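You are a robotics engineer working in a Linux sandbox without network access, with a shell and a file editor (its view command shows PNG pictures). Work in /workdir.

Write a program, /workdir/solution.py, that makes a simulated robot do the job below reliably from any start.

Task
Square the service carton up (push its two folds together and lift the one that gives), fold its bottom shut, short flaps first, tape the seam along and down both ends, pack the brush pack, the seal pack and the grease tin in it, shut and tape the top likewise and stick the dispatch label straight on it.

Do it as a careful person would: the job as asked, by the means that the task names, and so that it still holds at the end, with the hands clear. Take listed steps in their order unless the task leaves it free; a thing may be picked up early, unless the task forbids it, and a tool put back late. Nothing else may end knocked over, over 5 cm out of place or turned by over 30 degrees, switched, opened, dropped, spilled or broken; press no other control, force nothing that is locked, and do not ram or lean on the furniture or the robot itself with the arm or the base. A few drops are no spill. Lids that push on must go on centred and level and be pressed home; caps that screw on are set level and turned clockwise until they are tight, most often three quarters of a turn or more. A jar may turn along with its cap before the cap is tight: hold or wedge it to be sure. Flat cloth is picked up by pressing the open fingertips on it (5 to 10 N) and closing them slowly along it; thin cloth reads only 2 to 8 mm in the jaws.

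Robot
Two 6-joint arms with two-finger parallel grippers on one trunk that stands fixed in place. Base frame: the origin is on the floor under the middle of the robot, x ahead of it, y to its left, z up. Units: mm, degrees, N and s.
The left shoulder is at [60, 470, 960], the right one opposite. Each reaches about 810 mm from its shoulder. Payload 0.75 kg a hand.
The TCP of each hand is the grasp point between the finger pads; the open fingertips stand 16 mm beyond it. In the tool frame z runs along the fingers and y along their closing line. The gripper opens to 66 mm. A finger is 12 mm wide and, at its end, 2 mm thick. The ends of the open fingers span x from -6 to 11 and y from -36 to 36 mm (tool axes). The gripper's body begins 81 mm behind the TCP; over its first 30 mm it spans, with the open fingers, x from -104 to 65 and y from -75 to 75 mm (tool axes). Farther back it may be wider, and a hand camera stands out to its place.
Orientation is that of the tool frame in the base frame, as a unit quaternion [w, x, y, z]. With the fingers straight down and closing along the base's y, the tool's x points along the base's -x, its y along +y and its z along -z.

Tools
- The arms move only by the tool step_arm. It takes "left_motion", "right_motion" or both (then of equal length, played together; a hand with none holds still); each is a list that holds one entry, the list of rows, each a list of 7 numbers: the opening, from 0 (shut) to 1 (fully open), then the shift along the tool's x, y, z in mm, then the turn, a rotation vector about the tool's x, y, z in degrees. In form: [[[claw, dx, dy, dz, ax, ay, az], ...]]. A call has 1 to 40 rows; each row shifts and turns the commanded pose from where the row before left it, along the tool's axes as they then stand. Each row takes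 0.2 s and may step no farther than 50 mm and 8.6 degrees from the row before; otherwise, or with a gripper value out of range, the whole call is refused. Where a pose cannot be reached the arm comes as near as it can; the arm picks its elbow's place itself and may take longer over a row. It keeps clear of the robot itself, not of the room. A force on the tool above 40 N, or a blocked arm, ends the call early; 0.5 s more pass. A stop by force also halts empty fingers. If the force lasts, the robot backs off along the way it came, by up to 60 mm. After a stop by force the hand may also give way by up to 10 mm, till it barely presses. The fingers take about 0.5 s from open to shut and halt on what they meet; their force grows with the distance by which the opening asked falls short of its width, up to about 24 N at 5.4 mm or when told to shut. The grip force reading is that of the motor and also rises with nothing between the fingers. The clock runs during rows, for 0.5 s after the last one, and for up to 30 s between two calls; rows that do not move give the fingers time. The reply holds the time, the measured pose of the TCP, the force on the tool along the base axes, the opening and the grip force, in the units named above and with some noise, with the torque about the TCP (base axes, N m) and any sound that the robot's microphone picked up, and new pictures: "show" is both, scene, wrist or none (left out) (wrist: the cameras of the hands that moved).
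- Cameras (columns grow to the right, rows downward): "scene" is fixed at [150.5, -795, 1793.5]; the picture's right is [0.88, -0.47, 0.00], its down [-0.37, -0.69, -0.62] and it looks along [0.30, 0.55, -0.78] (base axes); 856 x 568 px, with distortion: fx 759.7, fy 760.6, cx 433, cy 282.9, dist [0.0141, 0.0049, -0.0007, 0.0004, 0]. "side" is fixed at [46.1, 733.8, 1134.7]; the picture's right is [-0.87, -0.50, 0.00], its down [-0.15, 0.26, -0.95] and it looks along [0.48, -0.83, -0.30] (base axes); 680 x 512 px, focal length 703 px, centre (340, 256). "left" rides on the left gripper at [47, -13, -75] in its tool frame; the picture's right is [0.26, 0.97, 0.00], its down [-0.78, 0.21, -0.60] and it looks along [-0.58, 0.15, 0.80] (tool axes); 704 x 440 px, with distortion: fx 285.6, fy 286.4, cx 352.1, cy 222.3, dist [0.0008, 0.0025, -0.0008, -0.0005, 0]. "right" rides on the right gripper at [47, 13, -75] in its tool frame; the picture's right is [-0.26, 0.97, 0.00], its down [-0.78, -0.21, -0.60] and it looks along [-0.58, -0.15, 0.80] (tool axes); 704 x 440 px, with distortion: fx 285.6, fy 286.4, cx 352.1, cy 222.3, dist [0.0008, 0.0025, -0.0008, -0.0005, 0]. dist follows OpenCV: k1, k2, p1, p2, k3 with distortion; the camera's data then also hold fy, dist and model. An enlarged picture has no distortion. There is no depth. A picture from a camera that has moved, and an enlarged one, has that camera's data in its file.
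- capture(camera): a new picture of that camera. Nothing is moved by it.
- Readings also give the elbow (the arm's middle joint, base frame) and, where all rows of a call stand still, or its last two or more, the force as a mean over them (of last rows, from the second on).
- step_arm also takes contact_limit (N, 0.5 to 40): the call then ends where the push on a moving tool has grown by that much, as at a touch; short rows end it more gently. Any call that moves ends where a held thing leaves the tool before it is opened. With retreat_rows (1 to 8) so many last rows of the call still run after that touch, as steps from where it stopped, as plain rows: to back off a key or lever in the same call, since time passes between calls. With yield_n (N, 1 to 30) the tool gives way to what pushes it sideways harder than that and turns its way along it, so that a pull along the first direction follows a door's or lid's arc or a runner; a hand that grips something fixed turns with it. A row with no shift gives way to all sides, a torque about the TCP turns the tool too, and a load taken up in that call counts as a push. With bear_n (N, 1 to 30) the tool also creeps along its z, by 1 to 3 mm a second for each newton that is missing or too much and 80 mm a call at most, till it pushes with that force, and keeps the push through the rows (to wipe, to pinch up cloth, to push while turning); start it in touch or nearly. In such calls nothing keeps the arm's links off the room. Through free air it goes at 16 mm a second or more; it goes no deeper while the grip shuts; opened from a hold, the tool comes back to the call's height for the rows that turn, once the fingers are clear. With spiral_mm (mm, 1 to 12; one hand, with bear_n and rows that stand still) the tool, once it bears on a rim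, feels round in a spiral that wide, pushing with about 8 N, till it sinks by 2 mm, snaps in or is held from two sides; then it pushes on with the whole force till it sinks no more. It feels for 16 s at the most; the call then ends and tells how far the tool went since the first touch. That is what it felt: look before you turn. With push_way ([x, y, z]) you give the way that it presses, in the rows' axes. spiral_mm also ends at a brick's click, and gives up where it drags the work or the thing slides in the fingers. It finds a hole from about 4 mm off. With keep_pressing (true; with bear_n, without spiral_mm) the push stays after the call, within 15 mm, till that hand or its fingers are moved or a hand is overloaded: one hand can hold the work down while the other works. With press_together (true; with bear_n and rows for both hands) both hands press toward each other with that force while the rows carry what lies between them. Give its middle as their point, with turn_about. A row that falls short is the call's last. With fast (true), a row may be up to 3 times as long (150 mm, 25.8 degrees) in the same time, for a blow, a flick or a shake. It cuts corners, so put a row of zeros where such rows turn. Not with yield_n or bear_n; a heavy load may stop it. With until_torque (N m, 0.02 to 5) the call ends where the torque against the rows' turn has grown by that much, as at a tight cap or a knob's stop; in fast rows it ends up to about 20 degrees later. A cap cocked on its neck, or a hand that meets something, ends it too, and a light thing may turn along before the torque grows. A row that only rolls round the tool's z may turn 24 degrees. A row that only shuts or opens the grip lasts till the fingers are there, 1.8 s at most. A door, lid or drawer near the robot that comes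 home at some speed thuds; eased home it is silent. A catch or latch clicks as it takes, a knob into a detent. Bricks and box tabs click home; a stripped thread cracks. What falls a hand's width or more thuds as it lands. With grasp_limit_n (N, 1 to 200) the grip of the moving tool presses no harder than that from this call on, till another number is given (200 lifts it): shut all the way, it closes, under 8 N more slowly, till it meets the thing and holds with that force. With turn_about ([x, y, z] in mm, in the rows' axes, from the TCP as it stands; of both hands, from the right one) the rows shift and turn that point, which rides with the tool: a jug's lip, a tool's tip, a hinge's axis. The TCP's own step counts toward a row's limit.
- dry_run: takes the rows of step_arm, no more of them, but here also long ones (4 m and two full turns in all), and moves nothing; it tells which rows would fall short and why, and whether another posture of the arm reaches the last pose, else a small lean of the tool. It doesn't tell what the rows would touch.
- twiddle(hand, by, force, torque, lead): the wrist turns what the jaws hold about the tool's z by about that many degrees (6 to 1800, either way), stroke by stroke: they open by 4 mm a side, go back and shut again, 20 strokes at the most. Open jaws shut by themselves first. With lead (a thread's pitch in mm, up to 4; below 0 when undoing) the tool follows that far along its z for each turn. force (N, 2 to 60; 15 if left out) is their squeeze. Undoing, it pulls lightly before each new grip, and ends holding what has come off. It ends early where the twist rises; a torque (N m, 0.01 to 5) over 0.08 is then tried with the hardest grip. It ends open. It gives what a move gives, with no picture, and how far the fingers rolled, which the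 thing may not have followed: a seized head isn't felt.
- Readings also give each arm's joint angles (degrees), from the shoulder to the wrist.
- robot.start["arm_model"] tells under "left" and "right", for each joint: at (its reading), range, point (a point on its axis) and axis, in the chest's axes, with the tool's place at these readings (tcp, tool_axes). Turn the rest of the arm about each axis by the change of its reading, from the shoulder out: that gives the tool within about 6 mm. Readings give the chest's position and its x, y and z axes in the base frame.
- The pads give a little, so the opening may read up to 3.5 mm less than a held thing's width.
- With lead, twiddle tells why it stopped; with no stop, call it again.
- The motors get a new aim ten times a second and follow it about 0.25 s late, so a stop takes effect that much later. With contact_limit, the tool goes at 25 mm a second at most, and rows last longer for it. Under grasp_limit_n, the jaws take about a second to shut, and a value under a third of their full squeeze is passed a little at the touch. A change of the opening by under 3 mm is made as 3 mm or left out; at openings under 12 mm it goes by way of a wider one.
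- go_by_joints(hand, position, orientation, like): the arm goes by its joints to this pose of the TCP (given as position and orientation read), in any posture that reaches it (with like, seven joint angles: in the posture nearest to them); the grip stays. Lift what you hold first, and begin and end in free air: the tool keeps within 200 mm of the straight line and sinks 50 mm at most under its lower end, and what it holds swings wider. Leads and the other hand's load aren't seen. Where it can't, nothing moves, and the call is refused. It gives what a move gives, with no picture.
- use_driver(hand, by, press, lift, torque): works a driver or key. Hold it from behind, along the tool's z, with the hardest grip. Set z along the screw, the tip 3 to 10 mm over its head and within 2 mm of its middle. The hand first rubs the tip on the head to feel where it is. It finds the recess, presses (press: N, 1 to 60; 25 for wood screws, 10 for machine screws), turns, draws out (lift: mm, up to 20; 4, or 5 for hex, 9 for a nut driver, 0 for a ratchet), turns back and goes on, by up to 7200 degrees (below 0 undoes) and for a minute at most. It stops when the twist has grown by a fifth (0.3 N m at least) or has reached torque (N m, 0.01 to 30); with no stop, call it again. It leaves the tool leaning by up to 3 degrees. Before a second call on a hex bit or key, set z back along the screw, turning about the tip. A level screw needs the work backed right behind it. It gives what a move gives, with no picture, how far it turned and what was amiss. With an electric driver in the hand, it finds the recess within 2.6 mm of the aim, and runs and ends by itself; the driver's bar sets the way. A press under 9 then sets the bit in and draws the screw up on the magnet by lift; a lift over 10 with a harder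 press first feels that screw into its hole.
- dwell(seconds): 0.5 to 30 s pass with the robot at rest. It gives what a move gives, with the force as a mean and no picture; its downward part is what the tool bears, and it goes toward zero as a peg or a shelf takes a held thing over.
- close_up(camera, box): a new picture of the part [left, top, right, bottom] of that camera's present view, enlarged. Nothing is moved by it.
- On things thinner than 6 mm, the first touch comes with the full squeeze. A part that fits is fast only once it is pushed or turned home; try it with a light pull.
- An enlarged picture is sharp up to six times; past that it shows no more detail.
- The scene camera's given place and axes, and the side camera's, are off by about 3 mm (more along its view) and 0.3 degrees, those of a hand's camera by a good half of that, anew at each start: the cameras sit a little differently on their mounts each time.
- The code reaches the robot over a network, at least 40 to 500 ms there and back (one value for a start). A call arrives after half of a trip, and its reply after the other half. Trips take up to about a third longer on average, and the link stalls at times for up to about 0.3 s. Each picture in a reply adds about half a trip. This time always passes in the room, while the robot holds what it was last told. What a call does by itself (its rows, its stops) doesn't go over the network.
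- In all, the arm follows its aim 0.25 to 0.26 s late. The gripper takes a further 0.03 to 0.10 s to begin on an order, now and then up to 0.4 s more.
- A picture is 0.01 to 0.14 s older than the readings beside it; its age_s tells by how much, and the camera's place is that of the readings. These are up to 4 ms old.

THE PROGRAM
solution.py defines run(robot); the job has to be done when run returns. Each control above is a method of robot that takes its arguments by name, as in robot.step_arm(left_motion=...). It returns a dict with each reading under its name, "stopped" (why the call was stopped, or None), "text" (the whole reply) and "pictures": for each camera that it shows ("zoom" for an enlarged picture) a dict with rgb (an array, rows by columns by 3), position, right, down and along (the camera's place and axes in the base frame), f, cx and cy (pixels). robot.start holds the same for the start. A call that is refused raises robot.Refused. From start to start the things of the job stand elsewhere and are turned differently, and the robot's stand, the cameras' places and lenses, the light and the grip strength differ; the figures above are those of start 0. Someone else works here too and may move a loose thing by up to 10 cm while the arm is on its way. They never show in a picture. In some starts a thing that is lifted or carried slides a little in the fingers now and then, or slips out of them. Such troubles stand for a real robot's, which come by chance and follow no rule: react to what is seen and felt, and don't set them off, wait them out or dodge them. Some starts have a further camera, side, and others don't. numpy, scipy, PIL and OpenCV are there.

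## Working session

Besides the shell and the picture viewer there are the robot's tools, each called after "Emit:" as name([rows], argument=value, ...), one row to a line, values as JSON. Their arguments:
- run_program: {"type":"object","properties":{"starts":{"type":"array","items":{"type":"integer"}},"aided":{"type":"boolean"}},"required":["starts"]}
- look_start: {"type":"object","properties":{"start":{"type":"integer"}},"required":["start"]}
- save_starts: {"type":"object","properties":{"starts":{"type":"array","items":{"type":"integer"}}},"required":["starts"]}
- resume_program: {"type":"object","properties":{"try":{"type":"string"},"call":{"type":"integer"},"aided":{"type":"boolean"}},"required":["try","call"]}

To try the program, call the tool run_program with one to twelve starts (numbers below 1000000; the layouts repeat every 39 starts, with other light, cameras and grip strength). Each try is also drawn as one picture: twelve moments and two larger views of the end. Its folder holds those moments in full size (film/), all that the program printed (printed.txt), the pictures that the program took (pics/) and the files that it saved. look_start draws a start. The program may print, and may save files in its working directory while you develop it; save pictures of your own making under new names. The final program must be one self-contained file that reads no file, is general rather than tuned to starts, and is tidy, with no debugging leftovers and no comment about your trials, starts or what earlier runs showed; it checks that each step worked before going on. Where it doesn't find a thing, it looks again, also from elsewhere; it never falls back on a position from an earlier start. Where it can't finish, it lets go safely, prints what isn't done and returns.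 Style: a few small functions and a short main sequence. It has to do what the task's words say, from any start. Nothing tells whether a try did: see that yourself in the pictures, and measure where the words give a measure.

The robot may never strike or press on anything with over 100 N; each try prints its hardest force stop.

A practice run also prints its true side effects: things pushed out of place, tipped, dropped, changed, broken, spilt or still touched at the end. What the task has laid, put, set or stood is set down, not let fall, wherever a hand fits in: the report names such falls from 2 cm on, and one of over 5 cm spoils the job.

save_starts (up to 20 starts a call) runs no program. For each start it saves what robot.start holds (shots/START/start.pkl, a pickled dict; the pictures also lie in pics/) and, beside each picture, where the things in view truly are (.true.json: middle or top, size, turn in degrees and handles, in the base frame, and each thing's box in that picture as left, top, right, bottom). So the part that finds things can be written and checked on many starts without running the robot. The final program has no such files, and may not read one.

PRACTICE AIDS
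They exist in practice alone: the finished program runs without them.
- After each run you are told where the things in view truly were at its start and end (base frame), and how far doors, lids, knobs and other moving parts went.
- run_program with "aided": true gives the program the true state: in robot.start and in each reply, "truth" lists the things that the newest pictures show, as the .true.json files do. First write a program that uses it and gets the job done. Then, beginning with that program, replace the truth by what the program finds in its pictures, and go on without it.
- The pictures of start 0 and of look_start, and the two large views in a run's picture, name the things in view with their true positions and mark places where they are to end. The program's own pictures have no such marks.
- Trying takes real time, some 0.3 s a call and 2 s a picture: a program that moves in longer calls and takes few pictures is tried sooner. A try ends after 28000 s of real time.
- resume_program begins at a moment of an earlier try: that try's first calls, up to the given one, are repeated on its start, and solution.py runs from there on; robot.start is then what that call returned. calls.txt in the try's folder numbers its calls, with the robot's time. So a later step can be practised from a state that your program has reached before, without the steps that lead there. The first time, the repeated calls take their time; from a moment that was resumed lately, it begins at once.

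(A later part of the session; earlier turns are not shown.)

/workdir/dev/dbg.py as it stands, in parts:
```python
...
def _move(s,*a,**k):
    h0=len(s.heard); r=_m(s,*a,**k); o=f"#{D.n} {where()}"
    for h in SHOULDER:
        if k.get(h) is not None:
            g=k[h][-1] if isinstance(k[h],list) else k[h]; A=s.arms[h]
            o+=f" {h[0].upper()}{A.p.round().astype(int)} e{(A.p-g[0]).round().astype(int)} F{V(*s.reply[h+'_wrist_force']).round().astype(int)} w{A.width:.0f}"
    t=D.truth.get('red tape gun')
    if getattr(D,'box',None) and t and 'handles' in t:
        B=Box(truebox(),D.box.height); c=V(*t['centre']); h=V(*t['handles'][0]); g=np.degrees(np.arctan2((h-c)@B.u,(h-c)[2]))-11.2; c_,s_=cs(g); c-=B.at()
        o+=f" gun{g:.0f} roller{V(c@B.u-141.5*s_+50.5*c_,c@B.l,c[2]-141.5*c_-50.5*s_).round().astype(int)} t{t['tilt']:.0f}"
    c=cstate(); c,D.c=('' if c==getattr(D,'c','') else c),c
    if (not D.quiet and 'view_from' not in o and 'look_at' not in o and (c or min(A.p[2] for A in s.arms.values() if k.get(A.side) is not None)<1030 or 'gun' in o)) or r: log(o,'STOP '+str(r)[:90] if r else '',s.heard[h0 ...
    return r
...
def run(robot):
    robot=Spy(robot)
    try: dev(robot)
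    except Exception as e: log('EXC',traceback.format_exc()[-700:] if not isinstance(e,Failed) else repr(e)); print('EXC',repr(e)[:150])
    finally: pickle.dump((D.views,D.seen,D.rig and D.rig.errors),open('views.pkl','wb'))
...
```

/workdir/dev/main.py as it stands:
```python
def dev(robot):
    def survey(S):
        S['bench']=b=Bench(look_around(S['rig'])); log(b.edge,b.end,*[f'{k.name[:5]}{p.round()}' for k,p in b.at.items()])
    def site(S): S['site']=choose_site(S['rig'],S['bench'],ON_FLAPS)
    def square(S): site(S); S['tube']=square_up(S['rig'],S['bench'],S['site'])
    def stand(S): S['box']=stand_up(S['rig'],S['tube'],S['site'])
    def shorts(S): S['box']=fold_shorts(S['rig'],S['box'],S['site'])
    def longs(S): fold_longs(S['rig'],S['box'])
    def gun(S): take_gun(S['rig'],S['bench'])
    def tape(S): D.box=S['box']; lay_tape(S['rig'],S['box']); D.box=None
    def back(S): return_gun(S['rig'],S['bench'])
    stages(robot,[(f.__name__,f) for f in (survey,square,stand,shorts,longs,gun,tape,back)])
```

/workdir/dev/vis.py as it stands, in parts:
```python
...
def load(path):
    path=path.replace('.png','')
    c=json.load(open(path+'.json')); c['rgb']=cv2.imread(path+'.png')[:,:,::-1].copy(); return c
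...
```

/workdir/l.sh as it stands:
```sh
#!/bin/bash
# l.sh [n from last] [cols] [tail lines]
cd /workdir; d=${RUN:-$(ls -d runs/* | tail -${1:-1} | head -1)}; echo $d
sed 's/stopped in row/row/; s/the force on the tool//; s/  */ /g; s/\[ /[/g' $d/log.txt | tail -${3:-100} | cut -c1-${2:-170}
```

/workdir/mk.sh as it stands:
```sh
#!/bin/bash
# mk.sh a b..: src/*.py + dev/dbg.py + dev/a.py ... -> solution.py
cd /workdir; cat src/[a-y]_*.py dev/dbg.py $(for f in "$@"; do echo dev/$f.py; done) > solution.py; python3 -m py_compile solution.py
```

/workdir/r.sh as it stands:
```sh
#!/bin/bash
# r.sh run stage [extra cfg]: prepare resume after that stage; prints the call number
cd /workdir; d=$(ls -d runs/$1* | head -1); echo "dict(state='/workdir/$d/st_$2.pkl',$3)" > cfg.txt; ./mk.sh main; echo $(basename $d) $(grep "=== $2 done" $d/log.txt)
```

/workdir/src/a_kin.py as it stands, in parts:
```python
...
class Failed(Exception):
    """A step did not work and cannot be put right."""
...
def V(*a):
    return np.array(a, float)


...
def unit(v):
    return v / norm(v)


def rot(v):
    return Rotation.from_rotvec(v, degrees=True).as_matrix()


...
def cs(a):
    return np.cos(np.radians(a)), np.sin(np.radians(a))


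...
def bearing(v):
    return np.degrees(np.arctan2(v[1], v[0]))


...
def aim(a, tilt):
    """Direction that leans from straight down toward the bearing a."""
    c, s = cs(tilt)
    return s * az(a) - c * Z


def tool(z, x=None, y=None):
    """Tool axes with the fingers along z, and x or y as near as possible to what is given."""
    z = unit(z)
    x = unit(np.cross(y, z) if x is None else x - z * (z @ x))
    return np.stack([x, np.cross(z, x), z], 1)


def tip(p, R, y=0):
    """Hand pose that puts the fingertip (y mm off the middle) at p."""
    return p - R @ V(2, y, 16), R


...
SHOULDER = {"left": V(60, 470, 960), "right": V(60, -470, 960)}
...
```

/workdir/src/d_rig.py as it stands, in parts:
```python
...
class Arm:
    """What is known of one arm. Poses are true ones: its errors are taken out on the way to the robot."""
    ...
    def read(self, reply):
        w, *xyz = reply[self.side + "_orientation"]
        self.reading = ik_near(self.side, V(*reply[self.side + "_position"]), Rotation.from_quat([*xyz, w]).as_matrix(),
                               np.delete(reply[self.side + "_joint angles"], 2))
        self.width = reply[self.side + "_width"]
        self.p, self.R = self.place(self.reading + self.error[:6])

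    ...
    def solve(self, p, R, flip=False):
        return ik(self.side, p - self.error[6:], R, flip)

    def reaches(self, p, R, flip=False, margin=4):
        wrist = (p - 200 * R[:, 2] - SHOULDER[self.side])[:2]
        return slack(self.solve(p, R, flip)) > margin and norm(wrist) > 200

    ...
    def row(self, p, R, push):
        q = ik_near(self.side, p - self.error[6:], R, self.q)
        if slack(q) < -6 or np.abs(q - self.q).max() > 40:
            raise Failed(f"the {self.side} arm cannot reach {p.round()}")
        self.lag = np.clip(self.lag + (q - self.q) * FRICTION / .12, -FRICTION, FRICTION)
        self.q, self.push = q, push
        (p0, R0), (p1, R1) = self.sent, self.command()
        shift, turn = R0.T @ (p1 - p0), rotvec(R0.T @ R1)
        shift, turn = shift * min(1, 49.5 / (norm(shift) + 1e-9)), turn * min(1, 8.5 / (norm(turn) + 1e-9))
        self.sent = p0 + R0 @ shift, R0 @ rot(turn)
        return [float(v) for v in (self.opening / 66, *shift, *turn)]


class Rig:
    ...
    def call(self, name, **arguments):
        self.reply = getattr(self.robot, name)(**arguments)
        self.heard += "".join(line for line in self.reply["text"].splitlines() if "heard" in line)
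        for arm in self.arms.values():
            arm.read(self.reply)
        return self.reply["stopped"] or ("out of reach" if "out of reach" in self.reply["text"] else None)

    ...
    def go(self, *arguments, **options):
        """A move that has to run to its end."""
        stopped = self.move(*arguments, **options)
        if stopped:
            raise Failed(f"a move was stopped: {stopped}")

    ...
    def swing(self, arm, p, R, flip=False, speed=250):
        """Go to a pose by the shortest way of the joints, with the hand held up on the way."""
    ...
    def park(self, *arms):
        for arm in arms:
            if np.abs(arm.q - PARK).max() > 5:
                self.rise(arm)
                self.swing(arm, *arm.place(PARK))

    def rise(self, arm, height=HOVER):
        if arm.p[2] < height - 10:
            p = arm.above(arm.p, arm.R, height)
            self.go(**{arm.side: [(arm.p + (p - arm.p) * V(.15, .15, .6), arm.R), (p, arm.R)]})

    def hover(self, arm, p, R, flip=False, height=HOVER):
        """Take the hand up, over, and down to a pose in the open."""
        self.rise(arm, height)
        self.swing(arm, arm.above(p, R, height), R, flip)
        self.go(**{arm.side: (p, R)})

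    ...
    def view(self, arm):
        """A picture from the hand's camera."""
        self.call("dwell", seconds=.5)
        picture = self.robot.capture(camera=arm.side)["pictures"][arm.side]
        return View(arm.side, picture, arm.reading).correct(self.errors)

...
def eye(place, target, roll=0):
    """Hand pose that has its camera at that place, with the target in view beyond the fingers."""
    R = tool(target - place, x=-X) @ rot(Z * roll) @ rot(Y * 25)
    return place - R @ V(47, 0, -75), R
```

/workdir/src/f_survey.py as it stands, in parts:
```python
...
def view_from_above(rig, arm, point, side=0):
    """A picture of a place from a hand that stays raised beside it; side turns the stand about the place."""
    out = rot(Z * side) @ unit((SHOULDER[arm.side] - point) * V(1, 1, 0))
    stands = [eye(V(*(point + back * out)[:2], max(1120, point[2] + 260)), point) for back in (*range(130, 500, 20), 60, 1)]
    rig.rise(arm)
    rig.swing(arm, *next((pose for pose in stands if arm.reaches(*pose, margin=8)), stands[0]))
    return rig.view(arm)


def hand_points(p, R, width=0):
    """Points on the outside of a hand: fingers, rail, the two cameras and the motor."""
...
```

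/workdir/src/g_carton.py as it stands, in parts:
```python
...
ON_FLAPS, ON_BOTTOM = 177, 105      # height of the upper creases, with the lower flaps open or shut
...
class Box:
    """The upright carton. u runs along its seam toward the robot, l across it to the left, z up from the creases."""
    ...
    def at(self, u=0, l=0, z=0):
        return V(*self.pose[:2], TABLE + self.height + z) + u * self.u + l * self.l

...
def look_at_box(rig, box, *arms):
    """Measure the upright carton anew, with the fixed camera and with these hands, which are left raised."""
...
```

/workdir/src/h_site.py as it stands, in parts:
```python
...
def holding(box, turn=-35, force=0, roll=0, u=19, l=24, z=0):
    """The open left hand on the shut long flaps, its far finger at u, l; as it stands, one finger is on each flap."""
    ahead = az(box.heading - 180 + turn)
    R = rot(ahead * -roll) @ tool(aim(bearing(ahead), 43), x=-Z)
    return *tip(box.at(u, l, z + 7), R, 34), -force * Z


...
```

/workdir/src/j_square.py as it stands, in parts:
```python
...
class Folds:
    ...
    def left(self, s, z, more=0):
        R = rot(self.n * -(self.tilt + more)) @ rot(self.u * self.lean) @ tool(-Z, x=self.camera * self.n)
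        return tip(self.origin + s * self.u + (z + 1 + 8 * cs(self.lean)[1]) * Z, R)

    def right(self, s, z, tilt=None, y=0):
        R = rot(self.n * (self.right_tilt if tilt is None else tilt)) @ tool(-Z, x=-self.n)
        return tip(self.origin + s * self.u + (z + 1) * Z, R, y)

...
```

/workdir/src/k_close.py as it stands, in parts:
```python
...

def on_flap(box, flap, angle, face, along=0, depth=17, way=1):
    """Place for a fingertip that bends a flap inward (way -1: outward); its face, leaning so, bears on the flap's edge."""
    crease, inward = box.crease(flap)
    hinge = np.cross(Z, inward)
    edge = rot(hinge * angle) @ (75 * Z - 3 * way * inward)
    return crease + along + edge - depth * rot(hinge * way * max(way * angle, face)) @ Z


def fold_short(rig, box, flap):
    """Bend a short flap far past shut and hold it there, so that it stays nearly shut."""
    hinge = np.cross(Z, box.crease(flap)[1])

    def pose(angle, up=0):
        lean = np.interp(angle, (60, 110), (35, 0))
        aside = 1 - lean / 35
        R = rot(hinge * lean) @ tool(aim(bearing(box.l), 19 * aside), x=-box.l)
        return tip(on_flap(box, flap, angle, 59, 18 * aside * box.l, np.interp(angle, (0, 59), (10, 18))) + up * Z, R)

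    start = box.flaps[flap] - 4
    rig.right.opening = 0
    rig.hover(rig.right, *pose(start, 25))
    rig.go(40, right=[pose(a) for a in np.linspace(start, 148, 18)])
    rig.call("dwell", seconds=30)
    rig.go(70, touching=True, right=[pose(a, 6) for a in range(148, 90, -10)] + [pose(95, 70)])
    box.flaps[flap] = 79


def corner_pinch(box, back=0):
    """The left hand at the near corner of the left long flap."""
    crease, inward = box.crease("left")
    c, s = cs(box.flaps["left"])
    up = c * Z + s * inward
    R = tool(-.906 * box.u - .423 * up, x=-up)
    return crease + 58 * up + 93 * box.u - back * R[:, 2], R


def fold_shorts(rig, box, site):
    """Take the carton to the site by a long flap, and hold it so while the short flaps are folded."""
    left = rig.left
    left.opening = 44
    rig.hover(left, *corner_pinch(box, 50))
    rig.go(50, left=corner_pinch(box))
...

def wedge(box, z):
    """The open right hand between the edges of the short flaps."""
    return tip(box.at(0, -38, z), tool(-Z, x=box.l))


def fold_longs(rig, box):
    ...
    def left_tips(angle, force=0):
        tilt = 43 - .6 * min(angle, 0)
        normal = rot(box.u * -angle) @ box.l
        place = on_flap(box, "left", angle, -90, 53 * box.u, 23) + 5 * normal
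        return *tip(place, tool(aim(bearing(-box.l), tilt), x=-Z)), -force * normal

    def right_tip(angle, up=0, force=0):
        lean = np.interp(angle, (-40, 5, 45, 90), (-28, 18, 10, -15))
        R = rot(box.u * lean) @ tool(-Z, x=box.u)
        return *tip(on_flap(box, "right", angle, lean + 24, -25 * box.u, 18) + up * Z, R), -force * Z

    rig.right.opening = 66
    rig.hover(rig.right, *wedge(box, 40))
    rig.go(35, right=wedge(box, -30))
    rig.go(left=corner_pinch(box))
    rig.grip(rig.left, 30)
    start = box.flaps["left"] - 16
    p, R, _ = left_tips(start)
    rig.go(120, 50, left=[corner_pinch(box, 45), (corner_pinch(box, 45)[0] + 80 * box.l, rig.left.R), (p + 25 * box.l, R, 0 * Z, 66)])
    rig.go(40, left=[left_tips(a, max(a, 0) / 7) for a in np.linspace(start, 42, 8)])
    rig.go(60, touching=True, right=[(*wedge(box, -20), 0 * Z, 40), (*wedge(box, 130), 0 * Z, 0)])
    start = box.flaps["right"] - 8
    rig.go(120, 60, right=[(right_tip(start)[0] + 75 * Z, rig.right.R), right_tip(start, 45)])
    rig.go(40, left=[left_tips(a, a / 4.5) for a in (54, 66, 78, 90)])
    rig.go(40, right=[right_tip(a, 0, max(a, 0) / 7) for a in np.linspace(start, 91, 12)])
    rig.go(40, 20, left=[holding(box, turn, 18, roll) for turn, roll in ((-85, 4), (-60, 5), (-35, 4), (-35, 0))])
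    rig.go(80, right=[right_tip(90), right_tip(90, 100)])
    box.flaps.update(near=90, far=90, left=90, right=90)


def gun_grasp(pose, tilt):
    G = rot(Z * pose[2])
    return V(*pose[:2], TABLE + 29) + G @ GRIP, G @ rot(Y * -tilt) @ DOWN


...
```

```bash
cd /workdir && cat > /tmp/t12.py <<'E'
exec(open('/workdir/dev/off.py').read())
box=Box((414,-150,167),ON_FLAPS); arm=Arm('right')
crease,inward=box.crease('near')
def pose(h,z,k=0):
    R = rot(np.cross(Z, inward) * 42 * (1 - k)) @ tool(aim(bearing(box.l), 19 * k), x=-box.l)
    return tip(crease + h * inward + z * Z + 20 * k * box.l, R)
print(arm.solve(*pose(-18,100)),arm.solve(*pose(45,90,1)))
point=box.at(0,0,-20)
for side in(-75,0,75):
    out = rot(Z * side) @ unit((SHOULDER[arm.side] - point) * V(1, 1, 0))
    stands = [eye(V(*(point + back * out)[:2], max(1120, point[2] + 260)), point) for back in (*range(130, 500, 20), 60, 1)]
    p=next((pose for pose in stands if arm.reaches(*pose, margin=8)), stands[0]); print(side,p[0],arm.solve(*p))
E
python3 /tmp/t12.py; python3 - <<'E'
import pickle
s=pickle.load(open('/workdir/shots/1/start.pkl','rb'))
for j in s['arm_model']['right']['joints'] if 'joints' in s['arm_model']['right'] else []: print(j['range'],end=' ')
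E
```

```text
[ 40.5  27.2  67.7  34.8 109.4 -31.9] [ 45.6   8.7  88.9  10.7  66.4 -34.3]
-75 [ 347.9  -99.7 1082.4] [ 54.8  45.9  14.2  -8.7 133.7  50. ]
0 [ 357.  -212.  1081.9] [31.6  2.3 85.2 18.7 87.7 30.7]
75 [ 466.  -229.8 1076.4] [ 18.4  53.3  11.3  47.1 137.2  39.8]
```

```bash
cd /workdir && python3 - <<'E'
import re
s=open('src/k_close.py').read()
a=s.index('def fold_short(rig'); b=s.index('def wedge(')
s=s[:a]+'''def fold_short(rig, box, flap):
    """Bend a short flap far past shut and hold it there, so that it stays nearly shut.

    The light carton slides away from any push that is not steep, so the finger's back first bears on the flap's edge."""
    crease, inward = box.crease(flap)

    def pose(h, z, upright=0, force=0):
        R = rot(np.cross(Z, inward) * 42 * (1 - upright)) @ tool(aim(bearing(box.l), 19 * upright), x=-box.l)
        return *tip(crease + h * inward + z * Z + 20 * box.l, R), -force * Z

    path = [(-18, 80), (-12, 71, 0, 3), (-6, 67, 0, 6), (0, 63, 0, 7), (15, 51, 0, 7), (30, 35, 0, 8), (44, 15, 0, 9),
            (45, 7, .5, 9), (45, 2, 1, 10), (44, -24, 1, 12)]
    path = [goal for goal in path if goal[0] > 75 * cs(box.flaps[flap])[1] - 40] or path[-4:]
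    rig.right.opening = 0
    rig.hover(rig.right, *pose(path[0][0], path[0][1] + 25)[:2])
    rig.go(40, 25, right=[pose(*goal) for goal in path])
    rig.call("dwell", seconds=30)
    rig.go(70, touching=True, right=[pose(45, 0, 1), pose(45, 90, 1)])
    box.flaps[flap] = 75


def fold_shorts(rig, box):
    rig.park(rig.left)
    for flap in ("far", "near") * 3:
        if box.flaps[flap] < 69:
            fold_short(rig, box, flap)
            box = look_at_box(rig, box, rig.right)
    if min(box.flaps["far"], box.flaps["near"]) < 66:
        raise Failed("the short flaps do not stay folded")
    return box


'''+s[b:]
a=s.index('    rig.right.opening = 66\n    rig.hover(rig.right, *wedge'); b=s.index('    rig.go(40, left=[left_tips(a, max')
s=s[:a]+'''    start = box.flaps["left"] - 16
    p, R, _ = left_tips(start)
    rig.left.opening = rig.right.opening = 66
    rig.hover(rig.left, p + 15 * box.l, R)
    rig.hover(rig.right, *wedge(box, 40))
    rig.go(35, right=[wedge(box, -5), (*wedge(box, -27), -8 * Z)])
'''+s[b:]
open('src/k_close.py','w').write(s)
s=open('src/f_survey.py').read()
a=s.index('    out = rot(Z * side)'); b=s.index('    return rig.view(arm)\n\n\ndef hand_points')
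s=s[:a]+'''    out, height = unit((SHOULDER[arm.side] - point) * V(1, 1, 0)), max(1120, point[2] + 260)
    stands = (eye(V(*(point + back * rot(Z * side * k) @ out)[:2], height), point, roll)
              for k in (1, .7, .4, 0) for back in (*range(130, 500, 20), 60, 1) for roll in (0, 40, -40, 80, -80))
    rig.rise(arm)
    rig.swing(arm, *next((pose for pose in stands if arm.reaches(*pose, margin=8)), (arm.p, arm.R)))
'''+s[b:]
open('src/f_survey.py','w').write(s)
s=open('dev/main.py').read().replace("S['box'],S['site'])\n    def longs","S['box'])\n    def longs"); open('dev/main.py','w').write(s)
s=open('dev/dbg.py').read().replace("'STOP '+str(r)[:90] if r else ''","'STOP '+(str(r)[:90] if r!='out of reach' else s.reply['text'].split('out of reach')[1][30:150]) if r else ''"); open('dev/dbg.py','w').write(s)
E
./r.sh 066 stand "stop='longs',snap=('longs',)"
```

```text
066_start1 === stand done call=142 t=386
```

Emit:
resume_program(try="066_start1", call=142, aided=true)

```text
start 1: the program ran to its end; ended at 581 s after 47 calls; force stops 0; side effects: sk carton is still touched; picture: runs/069_start1/film.png
truly, at the start (base frame, mm): service carton middle [435.0, -66.0, 742.0], turned -100.0 degrees; brush pack middle [335.0, 120.0, 755.0], turned 16.0 degrees; service carton inside top [391.0, -59.0, 818.0], turned -100.0 degrees; seal pack middle [433.0, 399.0, 753.0], turned -142.0 degrees; grease tin middle [553.0, 334.0, 757.0], turned 23.0 degrees; dispatch label middle [525.0, 218.0, 815.0], turned -91.0 degrees; label feeder middle [551.0, 217.0, 777.0], turned -91.0 degrees; service carton front bottom flap middle [348.0, -51.0, 742.0], turned to 0.0 degrees (shut 90.0, open 0.0); service carton back bottom flap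 middle [322.0, -199.0, 751.0], turned to 0.0 degrees (shut 90.0, open 0.0); service carton left bottom flap middle [358.0, -17.0, 748.0], turned to 0.0 degrees (shut 90.0, open 0.0); service carton back wall middle [410.0, -214.0, 751.0], turned to 178.0 degrees (shut 90.0, open 0.0); service carton left wall middle [441.0, -32.0, 748.0], turned to 2.0 degrees (shut 90.0, open 0.0); service carton right bottom flap middle [320.0, -234.0, 744.0], turned to -0.0 degrees (shut 90.0, open 0.0); service carton right wall middle [404.0, -249.0, 744.0], turned to 2.0 degrees (shut 90.0, open 0.0); service carton front top flap middle [523.0, -81.0, 742.0], turned to 0.0 degrees (shut 90.0, open 0.0); service carton left top flap middle [525.0, -46.0, 748.0], turned to 0.0 degrees (shut 90.0, open 0.0)
truly, at the end (base frame, mm): service carton middle [369.0, -151.0, 866.0], turned -169.0 degrees; brush pack middle [376.0, 275.0, 755.0], turned 1.0 degrees; service carton inside top [384.0, -226.0, 911.0], turned -169.0 degrees; seal pack middle [433.0, 399.0, 753.0], turned -142.0 degrees; grease tin middle [553.0, 334.0, 757.0], turned 23.0 degrees; dispatch label middle [525.0, 218.0, 815.0], turned -91.0 degrees; service carton front bottom flap middle [369.0, -152.0, 955.0], turned to 1.3 degrees (shut 90.0, open 0.0); service carton right bottom flap middle [308.0, -243.0, 919.0], turned to 80.6 degrees (shut 90.0, open 0.0); service carton front top flap middle [369.0, -151.0, 778.0], turned to -0.1 degrees (shut 90.0, open 0.0); service carton left bottom flap middle [453.0, -211.0, 917.0], turned to 84.3 degrees (shut 90.0, open 0.0); service carton right wall middle [271.0, -249.0, 866.0], turned to 87.5 degrees (shut 90.0, open 0.0); service carton back bottom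 flap middle [393.0, -303.0, 955.0], turned to -0.7 degrees (shut 90.0, open 0.0); service carton left wall middle [491.0, -206.0, 866.0], turned to 87.5 degrees (shut 90.0, open 0.0); service carton right top flap middle [271.0, -248.0, 782.0], turned to 0.0 degrees (shut 90.0, open 0.0); service carton back wall middle [393.0, -303.0, 866.0], turned to 92.5 degrees (shut 90.0, open 0.0); service carton left top flap middle [491.0, -206.0, 782.0], turned to -0.0 degrees (shut 90.0, open 0.0)
truly, parts that move: service carton front bottom flap turns from 90 (shut) to 0 (open) degrees: 0 at the start, 0 to 10 on the way, 1.3 at the end; service carton back bottom flap turns from 90 (shut) to 0 (open) degrees: 0 at the start, -2.7 to 1.9 on the way, -0.7 at the end; service carton left bottom flap turns from 90 (shut) to 0 (open) degrees: 0 at the start, 0 to 131.4 on the way, 84.3 at the end; service carton back wall turns from 90 (shut) to 0 (open) degrees: 178 at the start, 89.2 to 178 on the way, 92.5 at the end; service carton left wall turns from 90 (shut) to 0 (open) degrees: 2 at the start, 2 to 90.8 on the way, 87.5 at the end; service carton right bottom flap turns from 90 (shut) to 0 (open) degrees: -0 at the start, -0 to 133.6 on the way, 80.6 at the end; service carton right wall turns from 90 (shut) to 0 (open) degrees: 2 at the start, 2 to 90.8 on the way, 87.5 at the end; service carton front top flap turns from 90 (shut) to 0 (open) degrees: 0 at the start, -0.1 to 1.7 on the way, -0.1 at the end
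```

```bash
cd /workdir && ./l.sh 1 190 40
```

```text
runs/069_start1
#144 fold_shorts:1159 L[124 725 1050] e[0 1 -10] F[2 6 4] w0 c[390, -67, 866] y169 t90 W91 B0,0,0,-2 T.,0,2,0
#145 fold_short:1151 R[495 -144 1048] e[-2 2 -2] F[-6 -7 -2] w0 c[390, -67, 866] y169 t90 W91 B0,0,0,-2 T0,.,2,0
#146 fold_short:1151 R[499 -147 1029] e[2 -1 -1] F[2 2 3] w0 
#147 fold_short:1152 R[441 -146 893] e[-4 -4 -12] F[0 2 6] w0 c[386, -69, 866] y169 t90 W90 B131,0,0,-2 T0,.,1,1
#149 fold_short:1154 R[446 -142 1016] e[1 -1 -3] F[-1 0 -4] w0 c[415, -73, 866] y169 t90 W87 B79,0,0,-2 T0,.,1,1
 > search [399. -146. 167. 88. -0. -1. 73. -5.] share 0.72 true [396.5 -148. 169. ] c[415, -73, 866] y169 t90 W87 B79,0,0,-2 T.,0,1,1 
#160 fold_short:1151 R[291 -99 1028] e[1 -1 -2] F[4 5 3] w0 
#161 fold_short:1152 R[335 -120 896] e[-4 -3 -9] F[2 0 6] w0 c[414, -75, 866] y169 t90 W88 B78,132,0,-2 T.,0,0,2
#163 fold_short:1154 R[339 -117 1020] e[-1 0 1] F[0 1 -4] w0 c[400, -68, 866] y169 t90 W88 B78,81,0,-2 T0,0,0,1
 > search [386. -145. 170. 88. 74. -6. 77. -1.] share 0.72 true [383. -143. 169.] c[400, -68, 866] y169 t90 W88 B78,81,0,-2 T0,0,.,1 
=== shorts done call=172 t=528
#174 fold_longs:1190 L[361 -9 1038] e[2 2 -12] F[-7 8 -2] w66 c[400, -68, 866] y169 t90 W88 B78,81,0,-2 T.,0,0,1
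#175 fold_longs:1190 L[357 -10 974] e[-1 0 1] F[2 -1 3] w66 c[400, -68, 866] y169 t90 W88 B78,81,0,-2 T0,0,0,.
#176 fold_longs:1191 R[379 -182 1051] e[1 2 1] F[-6 -8 -5] w66 c[400, -68, 866] y169 t90 W88 B78,81,0,-2 T.,0,0,1
#177 fold_longs:1191 R[378 -185 972] e[0 -1 -1] F[0 2 4] w66 c[400, -68, 866] y169 t90 W88 B78,81,0,-2 T0,.,0,1
#178 fold_longs:1192 R[378 -185 906] e[-1 -1 0] F[2 3 16] w65 c[398, -69, 866] y170 t90 W88 B103,102,0,-3 T0,0,.,1
#179 fold_longs:1193 L[353 -78 972] e[8 5 -2] F[-6 14 0] w66 c[396, -87, 879] y171 t95 W87 B106,106,10,2 T.,0,0,5
#180 fold_longs:1194 R[378 -185 1064] e[0 0 1] F[-6 -6 -4] w0 c[380, -111, 866] y178 t90 W88 B85,81,1,-1 T0,0,0,.
#181 fold_longs:1196 R[393 -243 1033] e[1 1 -2] F[1 1 3] w0 c[380, -111, 866] y178 t90 W88 B85,81,1,-1 T.,0,0,2
#182 fold_longs:1197 L[334 -98 896] e[-7 8 -42] F[-1 0 1] w66 c[375, -121, 866] y-180 t90 W88 B84,81,1,-1 T0,0,0,.
#183 fold_longs:1198 R[403 -174 918] e[-4 -4 -16] F[7 6 -1] w0 
#184 fold_longs:1199 L[339 -125 894] e[-2 11 -43] F[-4 12 0] w66 c[369, -151, 866] y-169 t90 W88 B84,81,1,-1 T0,0,0,.
=== longs done call=185 t=580
 snap longs c[369, -151, 866] y-169 t90 W88 B84,81,1,-1 T0,0,0,.
```

```bash
cd /workdir
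python3 - <<'E'
s=open('src/k_close.py').read()
a=s.index('def wedge('); b=s.index('def gun_grasp')
s=s[:a]+'''def wedge(box, z, force=0):
    """The open right hand between the edges of the short flaps."""
    return *tip(box.at(0, -38, z), tool(aim(bearing(box.l), 5), x=box.l)), -force * Z


def along_flap(box, flap, angle, radius, u=0):
    """A point on the outside of a flap that is bent inward by that angle."""
    crease, inward = box.crease(flap)
    return crease + (u - (crease - box.at()) @ box.u) * box.u + rot(np.cross(Z, inward) * angle) @ (radius * Z - 3 * inward)


def fold_longs(rig, box):
    """Shut the long flaps over the short ones; the left hand is left holding them.

    The fingers keep sliding toward the creases, so that their friction holds the carton down."""
    def left_tips(angle, force=0, up=0):
        tilt, past = np.interp(angle, (40, 90), (76, 48)), np.interp(angle, (0, 44, 60, 90), (18, 0, -14, -19))
        place = along_flap(box, "left", angle, 75 + min(past, 0), 52) - max(past, 0) * box.l + (up + 7) * Z
        return *tip(place, tool(aim(bearing(-box.l), tilt), x=-Z)), -force * Z

    def right_pad(angle, force=0, up=0):
        place = along_flap(box, "right", angle, np.interp(angle, (0, 45, 90), (66, 48, 42)), -28) + up * Z
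        return *tip(place + 33 * box.l, tool(-Z, x=box.u)), -force * Z

    start = box.flaps["left"]
    rig.left.opening = rig.right.opening = 66
    rig.hover(rig.left, *left_tips(start, 0, 15)[:2])
    rig.hover(rig.right, *wedge(box, 40)[:2])
    rig.go(35, right=[wedge(box, -5), wedge(box, -26, 8)])
    rig.go(35, left=[left_tips(start), left_tips(start + 3, 10)] + [left_tips(a, 10) for a in np.linspace(start + 8, 58, 8)])
    rig.go(60, touching=True, right=[(*wedge(box, -20), 40), wedge(box, 130)])
    rig.go(35, left=[left_tips(a, f) for a, f in ((66, 11), (74, 13), (82, 15), (90, 18))])
    start = box.flaps["right"] - 12
    rig.right.opening = 66
    rig.go(120, 60, right=[right_pad(start, 0, 65), right_pad(start, 0, 25)])
    rig.go(40, right=[right_pad(a, max(a, 0) / 5) for a in np.linspace(start, 90, 12)])
    rig.go(60, left=[left_tips(90), left_tips(90, 0, 15), holding(box, z=15), holding(box, z=3)])
    rig.go(30, left=holding(box, force=20))
    rig.go(80, right=[right_pad(90), right_pad(90, 0, 40), (right_pad(90, 0, 110)[0] - 40 * box.u, rig.right.R)])
    box.flaps.update(near=90, far=90, left=90, right=90)


'''+s[b:]
open('src/k_close.py','w').write(s)
E
cat > /tmp/t12.py <<'E'
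exec(open('/workdir/dev/off.py').read())
L,R=Arm('left'),Arm('right')
for h in(ON_FLAPS,ON_BOTTOM):
  for pose in((386,-145,170),(400,-205,162),(340,-130,162)):
    box=Box(pose,h)
    def left_tips(angle, force=0, up=0):
        tilt, past = np.interp(angle, (40, 90), (76, 48)), np.interp(angle, (0, 44, 60, 90), (18, 0, -14, -19))
        place = along_flap(box, "left", angle, 75 + min(past, 0), 52) - max(past, 0) * box.l + (up + 7) * Z
        return tip(place, tool(aim(bearing(-box.l), tilt), x=-Z))
    print(h,pose,L.solve(*left_tips(0)).round(),L.solve(*left_tips(90)).round(),L.solve(*holding(box)[:2]).round(),R.solve(*wedge(box,0)[:2])[5].round(),R.solve(*tip(box.at(),tool(-Z,x=box.u)))[5].round())
E
python3 /tmp/t12.py; ./r.sh 069 shorts "stop='longs',snap=('longs',)"
```

```text
177 (386, -145, 170) [  47.   30.   87.   94.   51. -114.] [ 55.  40.  65.  46.  47. -69.] [ 70.  42.  59. -26.  42.  39.] 139.0 55.0
177 (400, -205, 162) [ 47.  46.  57.  82.  59. -98.] [ 55.  68.  11.  39.  72. -56.] [ 69.  62.  22. -13.  55.  19.] 140.0 56.0
177 (340, -130, 162) [  46.   28.   91.   91.   59. -116.] [ 56.  35.  74.  51.  50. -79.] [ 72.  33.  75. -24.  33.  35.] 154.0 68.0
105 (386, -145, 170) [  47.   37.   90.  101.   52. -126.] [ 55.  46.  69.  54.  41. -80.] [ 70.  47.  64. -32.  33.  47.] 138.0 55.0
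105 (400, -205, 162) [  47.   52.   61.   87.   58. -108.] [ 55.  68.  25.  43.  61. -66.] [ 69.  62.  35. -16.  42.  24.] 139.0 56.0
105 (340, -130, 162) [  46.   35.   94.   97.   59. -127.] [ 56.  41.  78.  58.  44. -90.] [ 72.  39.  79. -34.  24.  45.] 154.0 68.0
069_start1 === shorts done call=172 t=528
```

```bash
cd /workdir && sed -i 's/np.interp(angle, (40, 90), (76, 48))/np.interp(angle, (40, 90), (76, 58))/' src/k_close.py && ./r.sh 069 shorts "stop='longs',snap=('longs',)"
```

```text
069_start1 === shorts done call=172 t=528
```

Emit:
resume_program(try="069_start1", call=172, aided=true)

```text
start 1: the program ran to its end; ended at 575 s after 12 calls; force stops 0; side effects: sk carton back bottom is still touched; sk carton front bottom is still touched; picture: runs/070_start1/film.png
truly, at the start (base frame, mm): service carton middle [435.0, -66.0, 742.0], turned -100.0 degrees; brush pack middle [335.0, 120.0, 755.0], turned 16.0 degrees; service carton inside top [391.0, -59.0, 818.0], turned -100.0 degrees; seal pack middle [433.0, 399.0, 753.0], turned -142.0 degrees; grease tin middle [553.0, 334.0, 757.0], turned 23.0 degrees; dispatch label middle [525.0, 218.0, 815.0], turned -91.0 degrees; label feeder middle [551.0, 217.0, 777.0], turned -91.0 degrees; service carton front bottom flap middle [348.0, -51.0, 742.0], turned to 0.0 degrees (shut 90.0, open 0.0); service carton back bottom flap middle [322.0, -199.0, 751.0], turned to 0.0 degrees (shut 90.0, open 0.0); service carton left bottom flap middle [358.0, -17.0, 748.0], turned to 0.0 degrees (shut 90.0, open 0.0); service carton back wall middle [410.0, -214.0, 751.0], turned to 178.0 degrees (shut 90.0, open 0.0); service carton left wall middle [441.0, -32.0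, 748.0], turned to 2.0 degrees (shut 90.0, open 0.0); service carton right bottom flap middle [320.0, -234.0, 744.0], turned to -0.0 degrees (shut 90.0, open 0.0); service carton right wall middle [404.0, -249.0, 744.0], turned to 2.0 degrees (shut 90.0, open 0.0); service carton front top flap middle [523.0, -81.0, 742.0], turned to 0.0 degrees (shut 90.0, open 0.0); service carton left top flap middle [525.0, -46.0, 748.0], turned to 0.0 degrees (shut 90.0, open 0.0)
truly, at the end (base frame, mm): service carton middle [405.0, -25.0, 866.0], turned 170.0 degrees; brush pack middle [376.0, 275.0, 755.0], turned 1.0 degrees; service carton inside top [391.0, -100.0, 911.0], turned 170.0 degrees; seal pack middle [433.0, 399.0, 753.0], turned -142.0 degrees; grease tin middle [553.0, 334.0, 757.0], turned 23.0 degrees; dispatch label middle [525.0, 218.0, 815.0], turned -91.0 degrees; service carton back bottom flap middle [374.0, -176.0, 955.0], turned to -1.6 degrees (shut 90.0, open 0.0); service carton right bottom flap middle [317.0, -87.0, 915.0], turned to 86.6 degrees (shut 90.0, open 0.0); service carton back wall middle [374.0, -175.0, 866.0], turned to 91.4 degrees (shut 90.0, open 0.0); service carton left bottom flap middle [462.0, -112.0, 914.0], turned to 88.3 degrees (shut 90.0, open 0.0); service carton front bottom flap middle [399.0, -56.0, 938.0], turned to 56.3 degrees (shut 90.0, open 0.0); service carton left wall middle [499.0, -120.0, 866.0], turned to 88.6 degrees (shut 90.0, open 0.0); service carton right wall middle [279.0, -80.0, 866.0], turned to 88.6 degrees (shut 90.0, open 0.0); service carton back top flap middle [374.0, -175.0, 778.0], turned to -0.5 degrees (shut 90.0, open 0.0); service carton left top flap middle [499.0, -120.0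, 782.0], turned to -0.0 degrees (shut 90.0, open 0.0); service carton front top flap middle [405.0, -26.0, 778.0], turned to 1.7 degrees (shut 90.0, open 0.0)
truly, parts that move: service carton front bottom flap turns from 90 (shut) to 0 (open) degrees: 0 at the start, 0 to 90.3 on the way, 56.3 at the end; service carton back bottom flap turns from 90 (shut) to 0 (open) degrees: 0 at the start, -4.8 to 0 on the way, -1.6 at the end; service carton left bottom flap turns from 90 (shut) to 0 (open) degrees: 0 at the start, 0 to 131.4 on the way, 88.3 at the end; service carton back wall turns from 90 (shut) to 0 (open) degrees: 178 at the start, 89.2 to 178 on the way, 91.4 at the end; service carton left wall turns from 90 (shut) to 0 (open) degrees: 2 at the start, 2 to 90.8 on the way, 88.6 at the end; service carton right bottom flap turns from 90 (shut) to 0 (open) degrees: -0 at the start, -0 to 133.6 on the way, 86.6 at the end; service carton right wall turns from 90 (shut) to 0 (open) degrees: 2 at the start, 2 to 90.8 on the way, 88.6 at the end; service carton front top flap turns from 90 (shut) to 0 (open) degrees: 0 at the start, 0 to 10.4 on the way, 1.7 at the end
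EXC Failed('a move was stopped: out of reach')
```

```bash
cd /workdir && ./l.sh 1 190 40
```

```text
runs/070_start1
#174 fold_longs:1195 L[351 -54 1037] e[2 2 -13] F[-6 7 1] w66 c[400, -68, 866] y169 t90 W88 B78,81,0,-2 T.,0,0,1
#175 fold_longs:1195 L[350 -56 1019] e[0 0 0] F[2 -1 2] w66 
#177 fold_longs:1196 R[378 -185 974] e[0 0 1] F[1 1 2] w66 c[400, -68, 866] y169 t90 W88 B78,81,0,-2 T0,0,.,1
#178 fold_longs:1197 R[379 -186 909] e[1 0 2] F[1 2 21] w64 c[401, -69, 866] y169 t90 W88 B103,99,0,-3 T0,0,.,0
#179 fold_longs:1198 L[341 -105 986] e[0 -5 19] F[-2 -2 16] w66 c[402, -66, 866] y169 t90 W88 B102,98,42,-5 T0,0,.,-2
#180 fold_longs:1199 R[380 -188 1061] e[1 -2 -2] F[-2 -3 -6] w40 c[404, -51, 865] y169 t88 W88 B89,87,63,-5 T0,0,10,-1
#181 fold_longs:1200 L[339 -106 928] e[-1 0 -9] F[-4 6 14] w65 c[406, -37, 866] y169 t90 W87 B90,96,90,-5 T0,0,2,0
#182 fold_longs:1203 R[403 -207 1018] e[-1 1 -3] F[6 4 2] w66 c[406, -38, 866] y169 t90 W87 B90,96,90,-5 T0,0,1,0
#183 fold_longs:1204 R[415 -157 928] e[-1 -8 -8] F[0 -9 16] w66 c[407, -33, 866] y169 t90 W87 B90,100,90,-1 T0,0,.,-2
#184 fold_longs:1205 L[341 -132 957] e[1 3 17] F[-6 15 1] w65 STOP can: row 17 (row 17: the arm would meet the other arm; short by 2.0 mm and 6.0 degrees)
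right_position: [408.8, -150.8, c[405, -25, 866] y170 t90 W89 B88,87,56,-2 T0,.,2,0
EXC Failed('a move was stopped: out of reach')
```

```bash
cd /workdir
python3 - <<'E'
s=open('src/k_close.py').read()
a=s.index('def along_flap('); b=s.index('def gun_grasp')
s=s[:a]+'''def on_edge(box, flap, angle, force=0, up=0):
    """A hand that reaches in from the side and lies on a long flap's edge, so that it pushes steeply."""
    crease, inward = box.crease(flap)
    c, s = cs(angle)
    along = (65 if flap == "left" else 0) - (crease - box.at()) @ box.u
    place = crease + along * box.u + (75 * s + 16) * inward + (75 * c + 3 * s + 4 + up) * Z
    return *tip(place, tool(aim(bearing(inward), 72), x=-Z)), -force * Z


def crease_long(rig, box, flap):
    """Bend a long flap so far that it stays half shut; for the first, the right hand holds the short flaps down."""
    arm, start = rig.arms[flap], box.flaps[flap]

    def arc(*angles):
        rig.go(35, touching=True, **{flap: [on_edge(box, flap, a, 11) for a in np.linspace(*angles, 7)]})

    arm.opening = 40
    rig.hover(arm, *on_edge(box, flap, start, 0, 18)[:2])
    if flap == "left":
        rig.right.opening = 66
        rig.hover(rig.right, *wedge(box, 40)[:2])
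        rig.go(35, right=[wedge(box, -5), wedge(box, -26, 8)])
    rig.go(35, **{flap: on_edge(box, flap, start)})
    arc(start, 42)
    if flap == "left":
        rig.go(60, touching=True, right=[(*wedge(box, -20), 40), wedge(box, 130)])
    arc(42, 83)
    rig.call("dwell", seconds=15)
    rig.go(60, touching=True, **{flap: [on_edge(box, flap, a) for a in (70, 57, 45)] + [on_edge(box, flap, 45, 0, 40)]})
    box.flaps.update({flap: 47, "near": 87, "far": 87})


def press_longs(rig, box):
    """Press both long flaps shut with the right hand, and hand them over to the left one."""
    def both(angle, force=0, up=0):
        c, s = cs(angle)
        return *tip(box.at(-72, 0, 52 * c + 3 + up), tool(-Z, x=box.u)), -force * Z, 2 * (73.5 - 52 * s) - 3

    rig.right.opening = 66
    rig.hover(rig.right, *both(48, 0, 25)[:2])
    rig.go(30, right=[both(a, a / 5) for a in (48, 58, 68, 78, 90)])
    rig.left.opening = 66
    rig.hover(rig.left, *holding(box, z=15)[:2])
    rig.go(30, left=[holding(box), holding(box, force=20)])
    rig.go(80, right=[both(90), both(90, 0, 110)])
    box.flaps.update(near=90, far=90, left=90, right=90)


def fold_longs(rig, box):
    """Shut the long flaps over the short ones; the left hand is left holding them."""
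    for flap in ("left", "right"):
        crease_long(rig, box, flap)
        box = look_at_box(rig, box, rig.left, rig.right)
    press_longs(rig, box)
    return box


'''+s[b:]
a=s.index('def on_flap('); b=s.index('def fold_short(')
s=s[:a]+s[b:]
open('src/k_close.py','w').write(s)
s=open('dev/main.py').read().replace("def longs(S): fold_longs","def longs(S): S['box']=fold_longs"); open('dev/main.py','w').write(s)
s=open('dev/dbg.py').read().replace("s.reply['text'].split('out of reach')[1][30:150]","s.reply['text'].split('out of reach')[1].split('\\n')[0][42:150]"); open('dev/dbg.py','w').write(s)
E
./r.sh 069 shorts "stop='longs',snap=('longs',)"
```

```text
069_start1 === shorts done call=172 t=528
```

Emit:
resume_program(try="069_start1", call=172, aided=true)

```text
start 1: the program ran to its end; ended at 667 s after 41 calls; force stops 0; side effects: none; picture: runs/071_start1/film.png
truly, at the start (base frame, mm): service carton middle [435.0, -66.0, 742.0], turned -100.0 degrees; brush pack middle [335.0, 120.0, 755.0], turned 16.0 degrees; service carton inside top [391.0, -59.0, 818.0], turned -100.0 degrees; seal pack middle [433.0, 399.0, 753.0], turned -142.0 degrees; grease tin middle [553.0, 334.0, 757.0], turned 23.0 degrees; dispatch label middle [525.0, 218.0, 815.0], turned -91.0 degrees; label feeder middle [551.0, 217.0, 777.0], turned -91.0 degrees; service carton front bottom flap middle [348.0, -51.0, 742.0], turned to 0.0 degrees (shut 90.0, open 0.0); service carton back bottom flap middle [322.0, -199.0, 751.0], turned to 0.0 degrees (shut 90.0, open 0.0); service carton left bottom flap middle [358.0, -17.0, 748.0], turned to 0.0 degrees (shut 90.0, open 0.0); service carton back wall middle [410.0, -214.0, 751.0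], turned to 178.0 degrees (shut 90.0, open 0.0); service carton left wall middle [441.0, -32.0, 748.0], turned to 2.0 degrees (shut 90.0, open 0.0); service carton right bottom flap middle [320.0, -234.0, 744.0], turned to -0.0 degrees (shut 90.0, open 0.0); service carton right wall middle [404.0, -249.0, 744.0], turned to 2.0 degrees (shut 90.0, open 0.0); service carton front top flap middle [523.0, -81.0, 742.0], turned to 0.0 degrees (shut 90.0, open 0.0); service carton left top flap middle [525.0, -46.0, 748.0], turned to 0.0 degrees (shut 90.0, open 0.0)
truly, at the end (base frame, mm): service carton middle [395.0, -73.0, 866.0], turned 169.0 degrees; brush pack middle [376.0, 275.0, 755.0], turned 1.0 degrees; seal pack middle [433.0, 399.0, 753.0], turned -142.0 degrees; grease tin middle [553.0, 334.0, 757.0], turned 23.0 degrees; dispatch label middle [525.0, 218.0, 815.0], turned -91.0 degrees; service carton left bottom flap middle [451.0, -162.0, 915.0], turned to 87.9 degrees (shut 90.0, open 0.0); service carton back bottom flap middle [369.0, -194.0, 940.0], turned to 52.9 degrees (shut 90.0, open 0.0); service carton front bottom flap middle [389.0, -103.0, 941.0], turned to 52.0 degrees (shut 90.0, open 0.0); service carton left wall middle [489.0, -170.0, 866.0], turned to 88.9 degrees (shut 90.0, open 0.0); service carton back wall middle [363.0, -224.0, 866.0], turned to 91.1 degrees (shut 90.0, open 0.0); service carton right bottom flap middle [306.0, -135.0, 915.0], turned to 87.9 degrees (shut 90.0, open 0.0); service carton left top flap middle [489.0, -170.0, 782.0], turned to -0.0 degrees (shut 90.0, open 0.0); service carton right wall middle [269.0, -127.0, 866.0], turned to 88.9 degrees (shut 90.0, open 0.0); service carton back top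 flap middle [363.0, -223.0, 778.0], turned to 1.4 degrees (shut 90.0, open 0.0); service carton front top flap middle [395.0, -74.0, 778.0], turned to 1.0 degrees (shut 90.0, open 0.0); service carton right top flap middle [269.0, -127.0, 782.0], turned to 0.0 degrees (shut 90.0, open 0.0)
truly, parts that move: service carton front bottom flap turns from 90 (shut) to 0 (open) degrees: 0 at the start, 0 to 90.3 on the way, 52 at the end; service carton back bottom flap turns from 90 (shut) to 0 (open) degrees: 0 at the start, -3.4 to 90.1 on the way, 52.9 at the end; service carton left bottom flap turns from 90 (shut) to 0 (open) degrees: 0 at the start, 0 to 106.9 on the way, 87.9 at the end; service carton back wall turns from 90 (shut) to 0 (open) degrees: 178 at the start, 90.8 to 178 on the way, 91.1 at the end; service carton left wall turns from 90 (shut) to 0 (open) degrees: 2 at the start, 2 to 89.2 on the way, 88.9 at the end; service carton right bottom flap turns from 90 (shut) to 0 (open) degrees: -0 at the start, -0 to 94.7 on the way, 87.9 at the end; service carton right wall turns from 90 (shut) to 0 (open) degrees: 2 at the start, 2 to 89.2 on the way, 88.9 at the end; service carton front top flap turns from 90 (shut) to 0 (open) degrees: 0 at the start, -0.3 to 1.2 on the way, 1 at the end
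EXC Refused('1.0108020931871362 is not a number from 0 to 1')
```

```bash
cd /workdir && ./l.sh 1 190 40
```

```text
runs/071_start1
#174 crease_long:1183 L[337 -53 1037] e[1 2 -13] F[-6 7 0] w40 c[400, -68, 866] y169 t90 W88 B78,81,0,-2 T.,0,0,1
#175 crease_long:1183 L[336 -55 1021] e[0 0 1] F[2 -1 2] w40 
#177 crease_long:1186 R[378 -186 974] e[0 0 1] F[1 1 4] w66 c[400, -68, 866] y169 t90 W88 B78,81,0,-2 T0,0,.,1
#178 crease_long:1187 R[380 -186 908] e[1 0 2] F[1 3 20] w66 c[398, -68, 866] y169 t90 W88 B107,95,0,-3 T0,0,.,0
#179 crease_long:1188 L[336 -57 1006] e[0 -1 4] F[0 -2 2] w40 c[399, -68, 866] y169 t90 W88 B107,95,0,-3 T0,0,.,0
#180 arc:1180 L[325 -113 979] e[-1 -1 -7] F[-5 7 7] w40 c[398, -68, 866] y169 t90 W88 B107,95,49,-3 T0,0,.,0
#181 crease_long:1191 R[379 -188 1063] e[1 -2 1] F[-3 -3 -3] w40 c[399, -67, 866] y169 t90 W88 B89,85,50,-3 T.,0,1,0
#182 arc:1180 L[322 -136 929] e[1 0 -11] F[-5 9 8] w40 c[399, -71, 866] y169 t90 W87 B90,90,90,-3 T.,0,0,3
#184 crease_long:1194 L[327 -115 1020] e[2 0 -3] F[-1 0 -5] w40 c[399, -71, 866] y169 t90 W87 B89,85,53,-3 T.,0,1,2
 > search [383. -148. 169. 88. 84. 50. 85. -3.] share 0.72 true [381.5 -145.5 169. ] c[399, -71, 866] y169 t90 W87 B89,85,53,-3 T.,0,1,2 
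#195 crease_long:1183 R[368 -222 1052] e[0 -1 2] F[6 2 -1] w40 c[399, -71, 866] y169 t90 W87 B89,85,53,-3 T0,0,.,2
#196 crease_long:1183 R[370 -221 1020] e[1 0 0] F[1 -1 4] w40 
#197 crease_long:1188 R[367 -221 1004] e[-1 0 1] F[-1 0 6] w40 c[399, -71, 866] y169 t90 W87 B89,85,53,-3 T0,0,.,1
#198 arc:1180 R[379 -168 981] e[1 1 -5] F[-4 -1 9] w40 c[395, -75, 866] y169 t90 W89 B88,87,52,46 T0,.,0,6
#199 arc:1180 R[383 -146 930] e[0 0 -10] F[0 -1 5] w40 c[395, -75, 866] y169 t90 W89 B90,90,52,89 T0,.,1,4
#201 crease_long:1194 R[379 -166 1022] e[0 0 -1] F[0 0 -6] w40 c[395, -73, 866] y169 t90 W89 B88,88,52,53 T0,.,1,1
 > search [382. -151. 169. 89. 91. 49. 87. 55.] share 0.76 true [379. -148.5 169. ] c[395, -73, 866] y169 t90 W89 B88,88,52,53 T0,0,1,1 
#211 press_longs:1205 R[454 -164 1050] e[0 1 0] F[-10 -9 -5] w66 c[395, -73, 866] y169 t90 W89 B88,88,52,53 T0,0,1,1
#212 press_longs:1205 R[454 -164 990] e[0 1 -6] F[11 8 2] w66 
EXC #{D.n} {where()}"
 ~~^^^^^^^^^^
 File "solution.py", line 413, in move
 stopped = self.call("step_arm", **{a.side + "_motion": [r[i:i + 40]] for a, r in rows.items()}, **options)
 File "solution.py", line 385, in call
 self.reply = getattr(self.robot, name)(**arguments)
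 ~~~~~~~~~~~~~~~~~~~~~~~~~^^^^^^^^^^^^^
 File "solution.py", line 1330, in f
 r=getattr(s.r,name)(**k); D.n+=1; note(r); return r
 ~~~~~~~~~~~~^^
Refused: 1.0108020931871362 is not a number from 0 to 1
```

```bash
cd /workdir && sed -i 's/return \[float(v) for v in (self.opening \/ 66, \*shift, \*turn)\]/return [float(v) for v in (min(self.opening \/ 66, 1), *shift, *turn)]/' src/d_rig.py && sed -i "s/traceback.format_exc()\[-700:\] if not isinstance(e,Failed) else repr(e))/repr(e),[(f.name,f.lineno) for f in traceback.extract_tb(e.__traceback__) if 'solution' in f.filename][2:])/" dev/dbg.py && ./r.sh 069 shorts "stop='back',snap=('longs','tape','back')"
```

```text
069_start1 === shorts done call=172 t=528
```

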